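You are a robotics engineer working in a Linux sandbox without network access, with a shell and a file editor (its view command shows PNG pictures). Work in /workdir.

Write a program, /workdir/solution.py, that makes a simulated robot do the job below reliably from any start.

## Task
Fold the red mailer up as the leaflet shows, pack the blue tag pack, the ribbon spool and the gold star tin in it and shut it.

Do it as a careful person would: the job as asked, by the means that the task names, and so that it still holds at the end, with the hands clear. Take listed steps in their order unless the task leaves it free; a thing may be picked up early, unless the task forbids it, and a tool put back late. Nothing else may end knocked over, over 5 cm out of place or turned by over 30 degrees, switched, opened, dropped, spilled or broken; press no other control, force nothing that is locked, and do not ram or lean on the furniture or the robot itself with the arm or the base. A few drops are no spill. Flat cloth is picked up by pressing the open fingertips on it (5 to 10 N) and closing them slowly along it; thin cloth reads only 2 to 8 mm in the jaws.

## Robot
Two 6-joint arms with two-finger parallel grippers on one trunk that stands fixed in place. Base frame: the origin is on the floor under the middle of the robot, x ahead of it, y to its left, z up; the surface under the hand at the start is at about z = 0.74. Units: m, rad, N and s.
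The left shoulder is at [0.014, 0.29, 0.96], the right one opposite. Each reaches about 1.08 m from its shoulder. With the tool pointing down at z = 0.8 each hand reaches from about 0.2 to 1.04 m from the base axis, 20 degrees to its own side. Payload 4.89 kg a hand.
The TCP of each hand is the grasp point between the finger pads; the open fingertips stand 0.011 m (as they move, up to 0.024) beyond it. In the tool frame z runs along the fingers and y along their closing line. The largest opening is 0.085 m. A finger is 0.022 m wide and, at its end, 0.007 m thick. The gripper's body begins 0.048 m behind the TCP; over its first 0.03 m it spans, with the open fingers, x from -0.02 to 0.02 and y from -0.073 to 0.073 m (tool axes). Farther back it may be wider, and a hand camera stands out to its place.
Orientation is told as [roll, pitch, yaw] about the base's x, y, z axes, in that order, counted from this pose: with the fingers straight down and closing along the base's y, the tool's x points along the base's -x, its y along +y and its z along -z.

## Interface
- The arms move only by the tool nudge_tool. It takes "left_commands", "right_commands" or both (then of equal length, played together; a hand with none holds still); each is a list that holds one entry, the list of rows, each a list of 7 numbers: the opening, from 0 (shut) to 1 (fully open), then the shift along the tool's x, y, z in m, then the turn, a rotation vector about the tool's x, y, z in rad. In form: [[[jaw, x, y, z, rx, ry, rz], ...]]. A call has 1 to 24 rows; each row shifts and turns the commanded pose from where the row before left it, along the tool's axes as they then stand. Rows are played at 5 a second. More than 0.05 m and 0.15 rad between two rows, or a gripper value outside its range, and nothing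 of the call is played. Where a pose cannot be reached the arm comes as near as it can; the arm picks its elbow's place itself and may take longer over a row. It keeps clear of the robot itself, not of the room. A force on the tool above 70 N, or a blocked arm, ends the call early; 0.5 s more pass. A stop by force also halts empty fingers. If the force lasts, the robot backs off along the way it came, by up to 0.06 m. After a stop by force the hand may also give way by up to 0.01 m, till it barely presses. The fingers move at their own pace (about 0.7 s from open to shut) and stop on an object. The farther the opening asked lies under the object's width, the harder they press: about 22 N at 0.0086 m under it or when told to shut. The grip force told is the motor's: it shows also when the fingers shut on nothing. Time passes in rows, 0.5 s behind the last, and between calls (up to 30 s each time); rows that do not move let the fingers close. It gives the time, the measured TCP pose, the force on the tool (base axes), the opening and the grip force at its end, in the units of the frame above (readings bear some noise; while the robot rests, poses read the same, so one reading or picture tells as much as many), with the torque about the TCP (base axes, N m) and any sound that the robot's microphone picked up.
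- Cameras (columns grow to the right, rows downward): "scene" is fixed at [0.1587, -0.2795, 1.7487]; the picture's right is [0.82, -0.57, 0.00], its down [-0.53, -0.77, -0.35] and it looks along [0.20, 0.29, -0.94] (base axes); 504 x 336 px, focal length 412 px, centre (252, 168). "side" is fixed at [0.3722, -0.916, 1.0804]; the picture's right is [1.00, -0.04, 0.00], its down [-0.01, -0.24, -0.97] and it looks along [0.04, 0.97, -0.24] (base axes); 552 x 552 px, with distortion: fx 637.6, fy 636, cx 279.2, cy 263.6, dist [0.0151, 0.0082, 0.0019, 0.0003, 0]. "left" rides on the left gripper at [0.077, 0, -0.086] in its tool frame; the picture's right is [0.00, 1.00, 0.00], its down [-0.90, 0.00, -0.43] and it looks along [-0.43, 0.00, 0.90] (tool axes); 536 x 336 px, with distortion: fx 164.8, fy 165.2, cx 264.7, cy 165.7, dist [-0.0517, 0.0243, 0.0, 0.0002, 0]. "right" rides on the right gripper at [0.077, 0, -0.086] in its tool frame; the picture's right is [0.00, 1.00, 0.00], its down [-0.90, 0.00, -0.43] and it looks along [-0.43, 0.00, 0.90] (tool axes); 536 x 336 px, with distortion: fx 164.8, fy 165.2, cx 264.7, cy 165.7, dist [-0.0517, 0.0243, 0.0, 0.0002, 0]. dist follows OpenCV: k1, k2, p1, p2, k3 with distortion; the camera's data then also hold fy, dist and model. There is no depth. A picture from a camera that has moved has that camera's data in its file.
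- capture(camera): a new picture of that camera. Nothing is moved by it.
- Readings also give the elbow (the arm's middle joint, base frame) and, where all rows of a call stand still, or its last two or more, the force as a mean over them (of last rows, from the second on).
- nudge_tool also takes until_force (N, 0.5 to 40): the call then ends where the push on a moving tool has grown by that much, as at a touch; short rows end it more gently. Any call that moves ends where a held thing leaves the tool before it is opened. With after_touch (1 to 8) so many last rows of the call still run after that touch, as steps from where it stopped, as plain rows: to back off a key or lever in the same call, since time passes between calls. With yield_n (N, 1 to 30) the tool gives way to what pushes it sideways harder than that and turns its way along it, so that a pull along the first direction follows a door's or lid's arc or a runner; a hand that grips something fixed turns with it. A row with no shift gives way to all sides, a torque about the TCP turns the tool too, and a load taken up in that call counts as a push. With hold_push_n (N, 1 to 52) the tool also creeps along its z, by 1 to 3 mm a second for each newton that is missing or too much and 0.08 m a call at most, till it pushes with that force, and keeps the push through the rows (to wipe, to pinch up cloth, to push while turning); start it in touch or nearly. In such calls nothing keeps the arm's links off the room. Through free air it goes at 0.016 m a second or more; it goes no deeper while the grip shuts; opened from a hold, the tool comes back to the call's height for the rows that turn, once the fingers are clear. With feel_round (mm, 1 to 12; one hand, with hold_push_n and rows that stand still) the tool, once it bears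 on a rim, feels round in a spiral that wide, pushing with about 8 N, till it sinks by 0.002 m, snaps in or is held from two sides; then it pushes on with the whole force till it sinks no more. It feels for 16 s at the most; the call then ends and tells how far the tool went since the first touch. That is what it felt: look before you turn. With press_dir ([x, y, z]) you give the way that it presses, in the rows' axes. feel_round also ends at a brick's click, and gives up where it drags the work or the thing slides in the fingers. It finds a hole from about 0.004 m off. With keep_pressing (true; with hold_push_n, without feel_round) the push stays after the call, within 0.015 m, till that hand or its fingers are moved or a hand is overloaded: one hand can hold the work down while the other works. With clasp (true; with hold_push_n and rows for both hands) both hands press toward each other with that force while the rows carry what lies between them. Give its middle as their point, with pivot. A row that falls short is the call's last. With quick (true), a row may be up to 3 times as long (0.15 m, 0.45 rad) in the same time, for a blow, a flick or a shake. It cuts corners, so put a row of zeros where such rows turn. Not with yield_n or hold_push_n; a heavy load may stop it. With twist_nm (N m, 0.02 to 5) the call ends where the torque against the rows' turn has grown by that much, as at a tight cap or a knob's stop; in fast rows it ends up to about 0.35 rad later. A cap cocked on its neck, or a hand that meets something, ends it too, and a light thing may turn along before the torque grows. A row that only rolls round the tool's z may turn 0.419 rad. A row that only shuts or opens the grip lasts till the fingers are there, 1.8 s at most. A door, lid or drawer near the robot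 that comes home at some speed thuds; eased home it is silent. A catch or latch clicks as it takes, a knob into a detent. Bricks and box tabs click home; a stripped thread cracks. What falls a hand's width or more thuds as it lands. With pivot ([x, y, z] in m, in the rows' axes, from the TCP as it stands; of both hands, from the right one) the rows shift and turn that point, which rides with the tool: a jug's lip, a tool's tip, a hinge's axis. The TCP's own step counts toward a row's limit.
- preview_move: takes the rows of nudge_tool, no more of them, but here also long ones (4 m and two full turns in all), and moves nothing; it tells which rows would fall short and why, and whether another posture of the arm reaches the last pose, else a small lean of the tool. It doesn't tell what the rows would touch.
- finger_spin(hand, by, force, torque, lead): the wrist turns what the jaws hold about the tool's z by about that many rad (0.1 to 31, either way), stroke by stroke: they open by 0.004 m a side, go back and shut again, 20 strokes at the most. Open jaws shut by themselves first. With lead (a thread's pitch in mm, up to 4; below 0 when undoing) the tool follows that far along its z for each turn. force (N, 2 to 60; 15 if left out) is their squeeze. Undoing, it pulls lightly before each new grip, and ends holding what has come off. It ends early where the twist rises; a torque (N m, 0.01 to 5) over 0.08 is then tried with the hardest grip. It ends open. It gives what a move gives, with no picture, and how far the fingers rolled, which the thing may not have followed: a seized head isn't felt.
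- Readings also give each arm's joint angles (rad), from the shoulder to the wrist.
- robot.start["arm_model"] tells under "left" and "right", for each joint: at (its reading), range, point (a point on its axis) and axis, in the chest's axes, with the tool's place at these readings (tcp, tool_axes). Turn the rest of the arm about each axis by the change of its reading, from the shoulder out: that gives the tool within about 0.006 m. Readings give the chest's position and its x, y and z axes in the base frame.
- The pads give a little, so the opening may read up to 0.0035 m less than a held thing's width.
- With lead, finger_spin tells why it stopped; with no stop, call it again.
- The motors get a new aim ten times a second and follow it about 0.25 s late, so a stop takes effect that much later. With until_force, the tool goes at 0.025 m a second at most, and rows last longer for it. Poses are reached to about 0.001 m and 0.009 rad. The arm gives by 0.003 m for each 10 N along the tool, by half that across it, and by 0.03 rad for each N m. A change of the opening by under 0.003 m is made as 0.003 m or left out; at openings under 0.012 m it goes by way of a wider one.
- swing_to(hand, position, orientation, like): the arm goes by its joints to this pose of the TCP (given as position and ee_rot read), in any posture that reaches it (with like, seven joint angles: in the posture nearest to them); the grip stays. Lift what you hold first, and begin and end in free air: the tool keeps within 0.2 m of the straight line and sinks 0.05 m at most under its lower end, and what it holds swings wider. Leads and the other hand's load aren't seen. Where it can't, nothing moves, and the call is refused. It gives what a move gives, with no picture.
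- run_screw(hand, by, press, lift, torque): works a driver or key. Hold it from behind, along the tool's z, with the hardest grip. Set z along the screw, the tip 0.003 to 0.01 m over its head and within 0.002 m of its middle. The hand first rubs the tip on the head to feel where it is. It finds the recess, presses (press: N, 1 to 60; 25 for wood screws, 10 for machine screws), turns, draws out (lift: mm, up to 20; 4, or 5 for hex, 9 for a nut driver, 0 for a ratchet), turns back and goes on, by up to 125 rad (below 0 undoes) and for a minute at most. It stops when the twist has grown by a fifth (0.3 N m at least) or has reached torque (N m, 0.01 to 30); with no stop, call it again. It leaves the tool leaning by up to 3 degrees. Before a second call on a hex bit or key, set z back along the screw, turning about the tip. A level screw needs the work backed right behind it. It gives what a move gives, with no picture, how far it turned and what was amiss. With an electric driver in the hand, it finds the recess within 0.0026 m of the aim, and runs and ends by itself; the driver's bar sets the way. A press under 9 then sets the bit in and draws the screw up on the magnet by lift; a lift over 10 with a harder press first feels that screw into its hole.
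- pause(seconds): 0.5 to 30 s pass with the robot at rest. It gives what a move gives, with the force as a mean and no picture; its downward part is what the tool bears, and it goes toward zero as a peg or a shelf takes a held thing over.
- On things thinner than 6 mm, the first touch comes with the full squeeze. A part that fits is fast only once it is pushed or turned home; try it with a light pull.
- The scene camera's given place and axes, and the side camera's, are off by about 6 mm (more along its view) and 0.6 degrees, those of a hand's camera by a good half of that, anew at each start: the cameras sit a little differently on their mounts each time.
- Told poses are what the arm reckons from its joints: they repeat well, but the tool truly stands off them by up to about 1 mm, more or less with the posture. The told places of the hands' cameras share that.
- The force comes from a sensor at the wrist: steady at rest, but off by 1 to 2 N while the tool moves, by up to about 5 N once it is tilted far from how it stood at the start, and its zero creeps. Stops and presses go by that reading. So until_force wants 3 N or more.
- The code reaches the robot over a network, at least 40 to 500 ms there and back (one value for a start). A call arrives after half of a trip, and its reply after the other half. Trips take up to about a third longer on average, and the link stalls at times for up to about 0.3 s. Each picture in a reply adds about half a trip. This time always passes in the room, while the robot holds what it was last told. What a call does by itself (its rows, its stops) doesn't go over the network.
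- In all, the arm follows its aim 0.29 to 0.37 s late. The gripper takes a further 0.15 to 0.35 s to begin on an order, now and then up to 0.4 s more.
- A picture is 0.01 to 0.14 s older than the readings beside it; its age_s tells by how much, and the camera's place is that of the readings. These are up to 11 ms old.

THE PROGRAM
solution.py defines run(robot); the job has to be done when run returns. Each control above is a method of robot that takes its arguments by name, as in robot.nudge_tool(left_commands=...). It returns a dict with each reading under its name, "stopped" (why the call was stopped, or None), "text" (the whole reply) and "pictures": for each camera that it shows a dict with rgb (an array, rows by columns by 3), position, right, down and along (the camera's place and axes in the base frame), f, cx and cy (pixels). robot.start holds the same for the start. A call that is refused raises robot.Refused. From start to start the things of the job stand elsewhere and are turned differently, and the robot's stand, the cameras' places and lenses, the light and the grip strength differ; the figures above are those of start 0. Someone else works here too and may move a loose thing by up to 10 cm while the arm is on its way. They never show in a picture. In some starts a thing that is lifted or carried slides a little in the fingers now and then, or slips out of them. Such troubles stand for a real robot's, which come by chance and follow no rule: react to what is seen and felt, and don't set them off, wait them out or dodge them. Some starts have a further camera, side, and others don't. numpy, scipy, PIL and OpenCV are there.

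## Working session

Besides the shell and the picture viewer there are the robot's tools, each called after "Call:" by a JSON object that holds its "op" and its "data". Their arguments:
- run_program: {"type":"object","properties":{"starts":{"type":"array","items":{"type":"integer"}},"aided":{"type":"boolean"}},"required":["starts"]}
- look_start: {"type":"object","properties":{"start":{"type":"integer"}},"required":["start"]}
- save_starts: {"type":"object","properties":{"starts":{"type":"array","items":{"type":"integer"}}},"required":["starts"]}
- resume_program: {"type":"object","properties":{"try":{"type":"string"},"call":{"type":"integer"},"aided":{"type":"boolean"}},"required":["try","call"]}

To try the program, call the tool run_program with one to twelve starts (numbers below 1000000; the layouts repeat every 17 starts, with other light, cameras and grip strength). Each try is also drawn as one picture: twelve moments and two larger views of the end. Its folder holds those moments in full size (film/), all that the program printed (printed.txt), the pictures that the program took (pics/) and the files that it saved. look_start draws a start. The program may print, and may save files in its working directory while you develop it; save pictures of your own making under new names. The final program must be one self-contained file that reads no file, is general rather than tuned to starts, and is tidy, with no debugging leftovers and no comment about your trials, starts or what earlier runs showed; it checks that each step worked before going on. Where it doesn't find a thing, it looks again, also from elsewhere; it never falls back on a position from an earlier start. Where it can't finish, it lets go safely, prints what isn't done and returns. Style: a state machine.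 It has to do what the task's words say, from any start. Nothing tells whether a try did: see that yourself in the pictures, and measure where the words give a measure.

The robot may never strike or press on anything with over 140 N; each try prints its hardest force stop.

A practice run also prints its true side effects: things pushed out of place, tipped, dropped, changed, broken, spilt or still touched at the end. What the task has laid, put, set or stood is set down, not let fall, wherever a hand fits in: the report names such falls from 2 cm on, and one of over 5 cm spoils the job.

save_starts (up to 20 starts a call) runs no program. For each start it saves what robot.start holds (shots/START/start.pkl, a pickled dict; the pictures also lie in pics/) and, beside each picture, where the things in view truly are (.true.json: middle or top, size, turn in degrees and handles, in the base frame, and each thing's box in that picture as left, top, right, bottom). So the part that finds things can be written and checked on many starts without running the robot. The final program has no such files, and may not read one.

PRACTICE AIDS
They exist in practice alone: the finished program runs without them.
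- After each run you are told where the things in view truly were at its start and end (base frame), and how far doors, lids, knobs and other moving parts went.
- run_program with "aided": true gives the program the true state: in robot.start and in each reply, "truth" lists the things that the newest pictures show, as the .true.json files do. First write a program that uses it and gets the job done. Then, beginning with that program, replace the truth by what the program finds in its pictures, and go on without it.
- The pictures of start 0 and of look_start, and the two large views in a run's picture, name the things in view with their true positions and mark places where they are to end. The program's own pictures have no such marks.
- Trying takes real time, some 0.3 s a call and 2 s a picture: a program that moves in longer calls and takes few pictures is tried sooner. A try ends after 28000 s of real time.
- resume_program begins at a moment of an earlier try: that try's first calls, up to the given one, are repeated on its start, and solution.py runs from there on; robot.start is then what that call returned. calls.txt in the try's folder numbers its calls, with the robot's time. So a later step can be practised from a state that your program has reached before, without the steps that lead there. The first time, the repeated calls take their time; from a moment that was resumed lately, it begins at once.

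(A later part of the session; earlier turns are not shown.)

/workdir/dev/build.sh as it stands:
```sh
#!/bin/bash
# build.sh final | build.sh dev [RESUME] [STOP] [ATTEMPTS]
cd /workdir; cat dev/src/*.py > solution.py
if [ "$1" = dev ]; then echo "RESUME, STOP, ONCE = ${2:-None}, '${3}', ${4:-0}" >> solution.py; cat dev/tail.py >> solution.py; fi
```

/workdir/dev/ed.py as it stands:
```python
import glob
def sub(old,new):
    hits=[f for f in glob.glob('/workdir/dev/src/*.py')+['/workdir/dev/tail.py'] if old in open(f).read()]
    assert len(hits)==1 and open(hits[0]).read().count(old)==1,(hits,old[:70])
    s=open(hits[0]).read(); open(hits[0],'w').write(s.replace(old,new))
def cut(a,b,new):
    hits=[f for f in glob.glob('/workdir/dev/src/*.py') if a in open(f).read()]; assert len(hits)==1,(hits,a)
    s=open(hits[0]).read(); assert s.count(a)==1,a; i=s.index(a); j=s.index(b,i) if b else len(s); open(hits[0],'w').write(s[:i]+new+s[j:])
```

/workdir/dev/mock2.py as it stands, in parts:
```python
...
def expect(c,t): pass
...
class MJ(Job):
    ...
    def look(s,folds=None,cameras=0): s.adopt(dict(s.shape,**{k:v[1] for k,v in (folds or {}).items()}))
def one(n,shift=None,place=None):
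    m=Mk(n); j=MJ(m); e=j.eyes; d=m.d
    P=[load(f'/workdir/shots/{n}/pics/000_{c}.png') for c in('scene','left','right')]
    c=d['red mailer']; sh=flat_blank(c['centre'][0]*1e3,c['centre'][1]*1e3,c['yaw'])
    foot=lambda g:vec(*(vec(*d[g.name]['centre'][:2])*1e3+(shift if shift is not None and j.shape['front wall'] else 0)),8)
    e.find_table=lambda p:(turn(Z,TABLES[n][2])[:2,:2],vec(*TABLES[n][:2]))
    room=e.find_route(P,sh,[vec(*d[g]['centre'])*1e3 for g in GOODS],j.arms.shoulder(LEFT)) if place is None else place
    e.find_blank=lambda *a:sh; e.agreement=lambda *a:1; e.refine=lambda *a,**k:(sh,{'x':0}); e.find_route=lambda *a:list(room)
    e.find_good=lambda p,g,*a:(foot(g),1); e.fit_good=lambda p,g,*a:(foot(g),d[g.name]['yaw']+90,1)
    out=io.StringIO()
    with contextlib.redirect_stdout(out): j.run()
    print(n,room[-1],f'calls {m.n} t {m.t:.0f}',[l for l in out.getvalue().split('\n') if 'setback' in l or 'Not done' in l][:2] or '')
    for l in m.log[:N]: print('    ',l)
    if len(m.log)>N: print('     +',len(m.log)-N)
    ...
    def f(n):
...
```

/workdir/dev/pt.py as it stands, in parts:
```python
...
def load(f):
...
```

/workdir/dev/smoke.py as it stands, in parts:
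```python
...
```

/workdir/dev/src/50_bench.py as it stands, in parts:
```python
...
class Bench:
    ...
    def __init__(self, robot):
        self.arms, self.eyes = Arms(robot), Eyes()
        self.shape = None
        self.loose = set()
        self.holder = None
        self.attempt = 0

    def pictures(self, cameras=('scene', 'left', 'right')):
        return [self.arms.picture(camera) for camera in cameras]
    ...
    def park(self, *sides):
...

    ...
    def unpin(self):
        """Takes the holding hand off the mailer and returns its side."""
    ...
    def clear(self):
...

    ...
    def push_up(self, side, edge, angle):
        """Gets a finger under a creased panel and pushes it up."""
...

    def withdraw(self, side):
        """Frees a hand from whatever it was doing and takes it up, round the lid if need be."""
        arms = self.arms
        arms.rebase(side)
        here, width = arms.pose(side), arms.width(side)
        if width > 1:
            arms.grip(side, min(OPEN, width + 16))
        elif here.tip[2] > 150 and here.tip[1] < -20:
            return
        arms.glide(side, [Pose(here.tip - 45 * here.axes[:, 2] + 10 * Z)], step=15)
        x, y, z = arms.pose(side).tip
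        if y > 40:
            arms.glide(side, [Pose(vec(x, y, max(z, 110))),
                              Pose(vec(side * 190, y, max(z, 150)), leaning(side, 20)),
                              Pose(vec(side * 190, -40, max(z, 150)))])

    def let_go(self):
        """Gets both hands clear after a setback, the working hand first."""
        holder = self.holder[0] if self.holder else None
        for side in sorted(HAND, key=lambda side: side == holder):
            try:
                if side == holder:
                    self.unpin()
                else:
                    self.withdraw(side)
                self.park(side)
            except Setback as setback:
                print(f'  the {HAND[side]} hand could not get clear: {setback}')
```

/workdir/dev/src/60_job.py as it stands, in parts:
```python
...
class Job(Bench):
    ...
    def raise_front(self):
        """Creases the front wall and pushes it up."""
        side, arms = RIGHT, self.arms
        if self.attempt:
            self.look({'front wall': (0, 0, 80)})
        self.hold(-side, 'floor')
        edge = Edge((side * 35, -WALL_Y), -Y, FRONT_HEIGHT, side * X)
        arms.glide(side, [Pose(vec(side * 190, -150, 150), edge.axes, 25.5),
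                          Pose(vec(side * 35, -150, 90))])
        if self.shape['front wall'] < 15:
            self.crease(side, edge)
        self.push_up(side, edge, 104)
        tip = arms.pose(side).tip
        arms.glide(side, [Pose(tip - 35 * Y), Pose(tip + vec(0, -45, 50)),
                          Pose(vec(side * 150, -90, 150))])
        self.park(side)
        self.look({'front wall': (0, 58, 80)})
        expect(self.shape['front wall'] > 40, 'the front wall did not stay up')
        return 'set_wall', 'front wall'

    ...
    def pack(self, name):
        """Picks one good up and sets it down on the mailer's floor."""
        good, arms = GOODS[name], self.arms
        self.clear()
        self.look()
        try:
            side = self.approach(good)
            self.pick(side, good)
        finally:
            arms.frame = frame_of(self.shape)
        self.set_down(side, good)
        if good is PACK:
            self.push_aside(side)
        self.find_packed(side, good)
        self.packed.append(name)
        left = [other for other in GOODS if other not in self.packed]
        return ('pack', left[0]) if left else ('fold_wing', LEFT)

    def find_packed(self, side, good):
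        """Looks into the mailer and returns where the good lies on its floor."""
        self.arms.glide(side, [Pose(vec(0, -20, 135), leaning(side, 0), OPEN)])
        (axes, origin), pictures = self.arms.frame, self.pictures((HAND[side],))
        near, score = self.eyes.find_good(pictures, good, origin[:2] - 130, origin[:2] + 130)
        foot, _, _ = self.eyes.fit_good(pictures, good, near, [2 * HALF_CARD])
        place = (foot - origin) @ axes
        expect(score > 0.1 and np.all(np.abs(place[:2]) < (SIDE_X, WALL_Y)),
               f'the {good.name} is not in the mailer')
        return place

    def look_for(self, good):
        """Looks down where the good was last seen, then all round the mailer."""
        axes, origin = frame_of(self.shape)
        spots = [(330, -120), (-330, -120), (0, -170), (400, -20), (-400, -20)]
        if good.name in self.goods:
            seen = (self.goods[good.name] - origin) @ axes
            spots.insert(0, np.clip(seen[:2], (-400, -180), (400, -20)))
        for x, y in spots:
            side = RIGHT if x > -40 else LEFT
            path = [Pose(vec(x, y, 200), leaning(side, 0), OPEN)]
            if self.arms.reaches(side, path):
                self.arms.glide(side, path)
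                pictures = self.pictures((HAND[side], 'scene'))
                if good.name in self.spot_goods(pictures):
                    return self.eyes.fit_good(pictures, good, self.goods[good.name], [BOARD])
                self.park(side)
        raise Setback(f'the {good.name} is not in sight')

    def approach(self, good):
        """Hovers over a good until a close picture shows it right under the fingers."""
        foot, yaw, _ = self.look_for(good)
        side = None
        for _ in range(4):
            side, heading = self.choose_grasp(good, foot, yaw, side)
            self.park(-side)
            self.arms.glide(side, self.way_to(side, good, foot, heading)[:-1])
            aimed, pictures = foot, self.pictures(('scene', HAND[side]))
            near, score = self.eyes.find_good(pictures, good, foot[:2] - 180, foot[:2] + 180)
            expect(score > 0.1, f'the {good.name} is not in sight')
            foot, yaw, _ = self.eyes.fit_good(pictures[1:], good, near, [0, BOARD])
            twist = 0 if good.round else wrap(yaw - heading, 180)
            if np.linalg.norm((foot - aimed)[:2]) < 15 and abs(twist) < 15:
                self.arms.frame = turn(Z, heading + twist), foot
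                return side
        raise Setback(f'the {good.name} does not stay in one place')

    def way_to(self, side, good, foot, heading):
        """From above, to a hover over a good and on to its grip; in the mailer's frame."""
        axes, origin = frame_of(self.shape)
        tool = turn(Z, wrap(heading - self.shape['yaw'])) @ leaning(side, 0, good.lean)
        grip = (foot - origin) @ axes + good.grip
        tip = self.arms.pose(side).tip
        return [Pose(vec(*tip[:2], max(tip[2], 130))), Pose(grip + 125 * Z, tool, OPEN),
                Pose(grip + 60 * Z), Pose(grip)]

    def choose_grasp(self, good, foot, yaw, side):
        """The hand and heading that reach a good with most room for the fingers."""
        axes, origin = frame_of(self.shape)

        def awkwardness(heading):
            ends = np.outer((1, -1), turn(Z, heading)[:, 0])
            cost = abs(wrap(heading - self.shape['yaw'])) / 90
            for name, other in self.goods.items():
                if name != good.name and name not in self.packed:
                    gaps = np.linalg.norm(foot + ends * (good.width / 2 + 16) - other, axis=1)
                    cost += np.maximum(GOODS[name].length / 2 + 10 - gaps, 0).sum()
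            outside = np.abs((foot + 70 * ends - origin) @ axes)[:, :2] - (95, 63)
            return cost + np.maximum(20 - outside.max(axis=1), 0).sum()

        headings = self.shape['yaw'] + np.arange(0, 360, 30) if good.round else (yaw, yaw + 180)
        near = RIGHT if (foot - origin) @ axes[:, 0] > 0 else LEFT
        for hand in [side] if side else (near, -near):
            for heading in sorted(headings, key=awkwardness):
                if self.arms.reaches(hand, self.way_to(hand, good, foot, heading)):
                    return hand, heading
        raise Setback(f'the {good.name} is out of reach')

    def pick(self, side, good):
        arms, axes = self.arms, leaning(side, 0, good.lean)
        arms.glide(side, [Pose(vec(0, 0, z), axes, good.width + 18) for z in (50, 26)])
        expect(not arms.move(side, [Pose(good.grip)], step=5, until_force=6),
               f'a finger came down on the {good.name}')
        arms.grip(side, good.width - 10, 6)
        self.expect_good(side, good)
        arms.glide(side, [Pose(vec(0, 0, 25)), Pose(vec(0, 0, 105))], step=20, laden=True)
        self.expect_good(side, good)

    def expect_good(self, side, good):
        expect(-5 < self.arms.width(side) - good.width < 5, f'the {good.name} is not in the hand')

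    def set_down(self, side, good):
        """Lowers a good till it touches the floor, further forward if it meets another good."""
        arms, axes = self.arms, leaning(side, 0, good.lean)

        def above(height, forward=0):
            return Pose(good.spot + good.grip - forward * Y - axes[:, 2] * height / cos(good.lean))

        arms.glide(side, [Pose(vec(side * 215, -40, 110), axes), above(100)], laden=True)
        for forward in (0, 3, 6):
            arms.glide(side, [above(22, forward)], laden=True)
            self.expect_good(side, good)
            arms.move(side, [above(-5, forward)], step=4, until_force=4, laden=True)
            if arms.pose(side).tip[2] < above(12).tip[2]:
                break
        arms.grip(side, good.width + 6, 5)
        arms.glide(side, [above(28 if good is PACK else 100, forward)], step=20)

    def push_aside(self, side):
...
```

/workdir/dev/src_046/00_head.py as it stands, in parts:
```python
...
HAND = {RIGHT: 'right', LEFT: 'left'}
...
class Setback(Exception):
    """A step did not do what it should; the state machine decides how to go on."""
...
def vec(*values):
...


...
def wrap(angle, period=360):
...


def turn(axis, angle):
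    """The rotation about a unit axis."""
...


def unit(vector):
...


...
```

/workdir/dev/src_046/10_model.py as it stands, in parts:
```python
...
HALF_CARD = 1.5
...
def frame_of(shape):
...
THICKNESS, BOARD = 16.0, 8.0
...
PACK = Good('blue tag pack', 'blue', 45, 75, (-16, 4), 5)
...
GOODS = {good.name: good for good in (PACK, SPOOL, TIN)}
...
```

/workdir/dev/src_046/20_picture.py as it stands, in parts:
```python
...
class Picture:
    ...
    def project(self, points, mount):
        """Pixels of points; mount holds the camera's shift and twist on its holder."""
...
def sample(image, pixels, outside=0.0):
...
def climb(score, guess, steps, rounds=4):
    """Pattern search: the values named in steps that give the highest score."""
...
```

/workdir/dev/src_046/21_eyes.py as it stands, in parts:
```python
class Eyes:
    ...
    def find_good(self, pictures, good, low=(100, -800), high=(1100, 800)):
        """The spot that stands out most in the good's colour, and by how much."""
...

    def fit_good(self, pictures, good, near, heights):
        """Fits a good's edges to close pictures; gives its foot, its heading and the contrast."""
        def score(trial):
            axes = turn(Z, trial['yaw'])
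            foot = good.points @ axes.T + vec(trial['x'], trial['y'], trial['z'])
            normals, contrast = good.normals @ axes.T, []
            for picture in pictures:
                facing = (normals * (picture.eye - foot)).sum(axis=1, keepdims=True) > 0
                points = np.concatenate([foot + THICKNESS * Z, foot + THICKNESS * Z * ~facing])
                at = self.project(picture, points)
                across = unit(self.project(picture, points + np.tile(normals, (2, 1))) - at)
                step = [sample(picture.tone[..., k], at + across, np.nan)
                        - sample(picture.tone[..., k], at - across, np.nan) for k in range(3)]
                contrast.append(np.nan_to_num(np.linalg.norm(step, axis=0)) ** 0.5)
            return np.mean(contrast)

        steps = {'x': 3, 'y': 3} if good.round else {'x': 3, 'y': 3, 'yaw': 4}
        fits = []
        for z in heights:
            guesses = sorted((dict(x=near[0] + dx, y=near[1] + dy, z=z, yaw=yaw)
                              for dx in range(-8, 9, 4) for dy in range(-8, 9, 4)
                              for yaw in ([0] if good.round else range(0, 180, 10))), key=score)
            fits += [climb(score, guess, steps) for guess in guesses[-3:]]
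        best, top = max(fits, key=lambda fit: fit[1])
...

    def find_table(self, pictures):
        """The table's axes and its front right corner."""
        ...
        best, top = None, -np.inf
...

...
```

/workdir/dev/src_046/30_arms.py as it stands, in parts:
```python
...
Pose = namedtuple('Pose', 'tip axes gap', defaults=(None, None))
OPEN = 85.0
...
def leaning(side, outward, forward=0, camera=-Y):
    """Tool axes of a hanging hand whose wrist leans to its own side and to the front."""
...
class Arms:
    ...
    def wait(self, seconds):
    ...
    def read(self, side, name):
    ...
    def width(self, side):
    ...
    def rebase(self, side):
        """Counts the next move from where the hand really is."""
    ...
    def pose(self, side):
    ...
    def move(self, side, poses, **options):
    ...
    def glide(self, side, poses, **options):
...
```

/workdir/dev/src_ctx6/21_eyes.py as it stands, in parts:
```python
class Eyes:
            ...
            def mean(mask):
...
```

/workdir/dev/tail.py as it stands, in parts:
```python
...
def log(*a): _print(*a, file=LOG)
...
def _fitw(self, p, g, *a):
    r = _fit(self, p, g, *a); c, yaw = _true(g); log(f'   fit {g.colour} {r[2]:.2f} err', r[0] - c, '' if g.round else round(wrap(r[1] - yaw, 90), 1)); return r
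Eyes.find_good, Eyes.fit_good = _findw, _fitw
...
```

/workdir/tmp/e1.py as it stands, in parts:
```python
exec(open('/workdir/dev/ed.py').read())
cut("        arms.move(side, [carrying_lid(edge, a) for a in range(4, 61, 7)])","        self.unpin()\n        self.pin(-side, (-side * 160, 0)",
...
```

```bash
cd /workdir && cat > /tmp/e2.py <<'EOF'
exec(open('/workdir/dev/ed.py').read())
sub('''self.push_up(side, edge, 104)''','''self.push_up(side, edge, 100)''')
cut('''        good, arms = GOODS[name], self.arms
        self.clear()
        self.look()
        try:''','''        self.set_down(side, good)
        if good is PACK''','''        good = GOODS[name]
        self.clear()
        self.look()
        side = self.pick(good)
''')
cut('''    def approach(self, good):''','''    def choose_grasp''','''    def approach(self, good):
        """Hovers over a good until a close picture shows it right under the fingers."""
        foot, yaw = self.look_for(good)
        side = None
        for _ in range(4):
            side, heading = self.choose_grasp(good, foot, yaw, side)
            self.park(-side)
            self.arms.glide(side, self.way_to(side, good, foot, heading)[:-1])
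            aimed, pictures = foot, self.pictures(('scene', HAND[side]))
            near, score = self.eyes.find_good(pictures, good, foot[:2] - 180, foot[:2] + 180)
            expect(score > 0.1, f'the {good.name} is not in sight')
            foot, yaw = self.eyes.fit_good(pictures[1], good, near, BOARD)
            twist = 0 if good.round else wrap(yaw - heading, 180)
            if np.linalg.norm((foot - aimed)[:2]) < 15 and abs(twist) < 15:
                return side, foot, heading + twist, pictures[1]
        raise Setback(f'the {good.name} does not stay in one place')

    def gripping(self, side, good, foot, heading):
        """The open hand round a good that lies at a point of the table."""
        axes, origin = frame_of(self.shape)
        tool = turn(Z, wrap(heading - self.shape['yaw'])) @ leaning(side, 0, good.lean)
        return Pose((foot - origin) @ axes + good.grip, tool, good.width + 18)

    def way_to(self, side, good, foot, heading):
        """From above, to a hover over a good and on to its grip."""
        grip, tip = self.gripping(side, good, foot, heading), self.arms.pose(side).tip
        return [Pose(vec(*tip[:2], max(tip[2], 130))), Pose(grip.tip + 125 * Z, grip.axes, OPEN),
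                Pose(grip.tip + 60 * Z), grip]

''')
cut('''    def pick(self, side, good):''','''    def expect_good''','''    def pick(self, good):
        """Feels for the surface beside a good, grips the good just above it and lifts it."""
        arms = self.arms
        side, foot, heading, picture = self.approach(good)

        def at(level):
            return self.gripping(side, good, vec(*foot[:2], level), heading)

        arms.glide(side, [at(55), at(28)])
        arms.move(side, [at(-6)], step=4, until_force=4)
        level = arms.pose(side).tip[2] - at(-3).tip[2]
        expect(level < BOARD + 5, f'a finger came down on the {good.name}')
        foot, _ = self.eyes.fit_good(picture, good, foot, level)
        arms.glide(side, [at(level)])
        arms.grip(side, good.width - 10, 6)
        self.expect_good(side, good)
        self.load = side, at(level).tip, at(level).axes
        arms.glide(side, [Pose(at(z).tip) for z in (25, 100)], step=20, laden=True)
        self.expect_good(side, good)
        return side

''')
sub('''        arms.grip(side, good.width + 6, 5)
''','''        arms.grip(side, good.width + 6, 5)
        self.load = None
''')
sub('''        self.holder = None
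        self.attempt = 0
''','''        self.holder = None
        self.load = None
        self.attempt = 0
''')
sub('''    def withdraw(self, side):''','''    def put_back(self):
        """Sets a good that is still in the hand down where it was picked up."""
        arms, (side, tip, axes), self.load = self.arms, self.load, None
        arms.wait(1)
        arms.rebase(side)
        if arms.width(side) > 40:
            x, y, z = arms.pose(side).tip
            arms.glide(side, [Pose(vec(x, y, max(z, 110))), Pose(tip + 100 * Z, axes),
                              Pose(tip + 25 * Z)], laden=True)
            arms.move(side, [Pose(tip - 5 * Z)], step=4, until_force=4, laden=True)

    def withdraw(self, side):''')
sub('''                if side == holder:
                    self.unpin()
''','''                if self.load and self.load[0] == side:
                    self.put_back()
                if side == holder:
                    self.unpin()
''')
sub('''        foot, _, _ = self.eyes.fit_good(pictures, good, near, [2 * HALF_CARD])''','''        foot, _ = self.eyes.fit_good(pictures[0], good, near, 2 * HALF_CARD)''')
sub('''self.eyes.fit_good(pictures, good, self.goods[good.name], [BOARD])''','''self.eyes.fit_good(pictures[0], good, self.goods[good.name], BOARD)''')
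cut('''    def fit_good(self''','''    def find_table''','''    def fit_good(self, picture, good, near, level):
        """Fits the edges of a good that lies at a known level; gives its foot and heading."""
        def score(trial):
            axes = turn(Z, trial['yaw'])
            foot = good.points @ axes.T + vec(trial['x'], trial['y'], level)
            normals = good.normals @ axes.T
            facing = (normals * (picture.eye - foot)).sum(axis=1, keepdims=True) > 0
            points = np.concatenate([foot + THICKNESS * Z, foot + THICKNESS * Z * ~facing])
            at = self.project(picture, points)
            across = unit(self.project(picture, points + np.tile(normals, (2, 1))) - at)
            step = [sample(picture.tone[..., k], at + across, np.nan)
                    - sample(picture.tone[..., k], at - across, np.nan) for k in range(3)]
            return np.mean(np.nan_to_num(np.linalg.norm(step, axis=0)) ** 0.5)

        steps = {'x': 3, 'y': 3} if good.round else {'x': 3, 'y': 3, 'yaw': 4}
        guesses = sorted((dict(x=near[0] + dx, y=near[1] + dy, yaw=yaw)
                          for dx in range(-8, 9, 4) for dy in range(-8, 9, 4)
                          for yaw in ([0] if good.round else range(0, 180, 10))), key=score)
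        best, _ = max((climb(score, guess, steps) for guess in guesses[-3:]), key=lambda f: f[1])
        return vec(best['x'], best['y'], level), best['yaw']

''')
sub('''log(f'   fit {g.colour} {r[2]:.2f} err',''','''log(f'   fit {g.colour} err',''')
s=open('/workdir/dev/mock2.py').read().replace("d[g.name]['yaw']+90,1)","d[g.name]['yaw']+90)"); open('/workdir/dev/mock2.py','w').write(s)
EOF
python3 /tmp/e2.py && dev/build.sh dev None '' 3 && python3 dev/smoke.py 2>&1 | tail -5; ROOM=45 N=4 OMP_NUM_THREADS=1 timeout 550 python3 dev/mock2.py 16 9
```

```text
fold wing right
bend flap
shut lid
inspect
The mailer is folded, packed and shut.
16 [680.  70. -75.] calls 256 t 599 
     #8 touch_table:908<raise_lid:1110 cabinet 44 eh
     #80 fold_ears:1222 cabinet 19 fa
     #81 fold_ears:1225 cabinet 25 fa
     #167 approach:1345<pack:1300 cabinet 21 w1
     + 5
9 [610. 140. -90.] calls 249 t 589 
```

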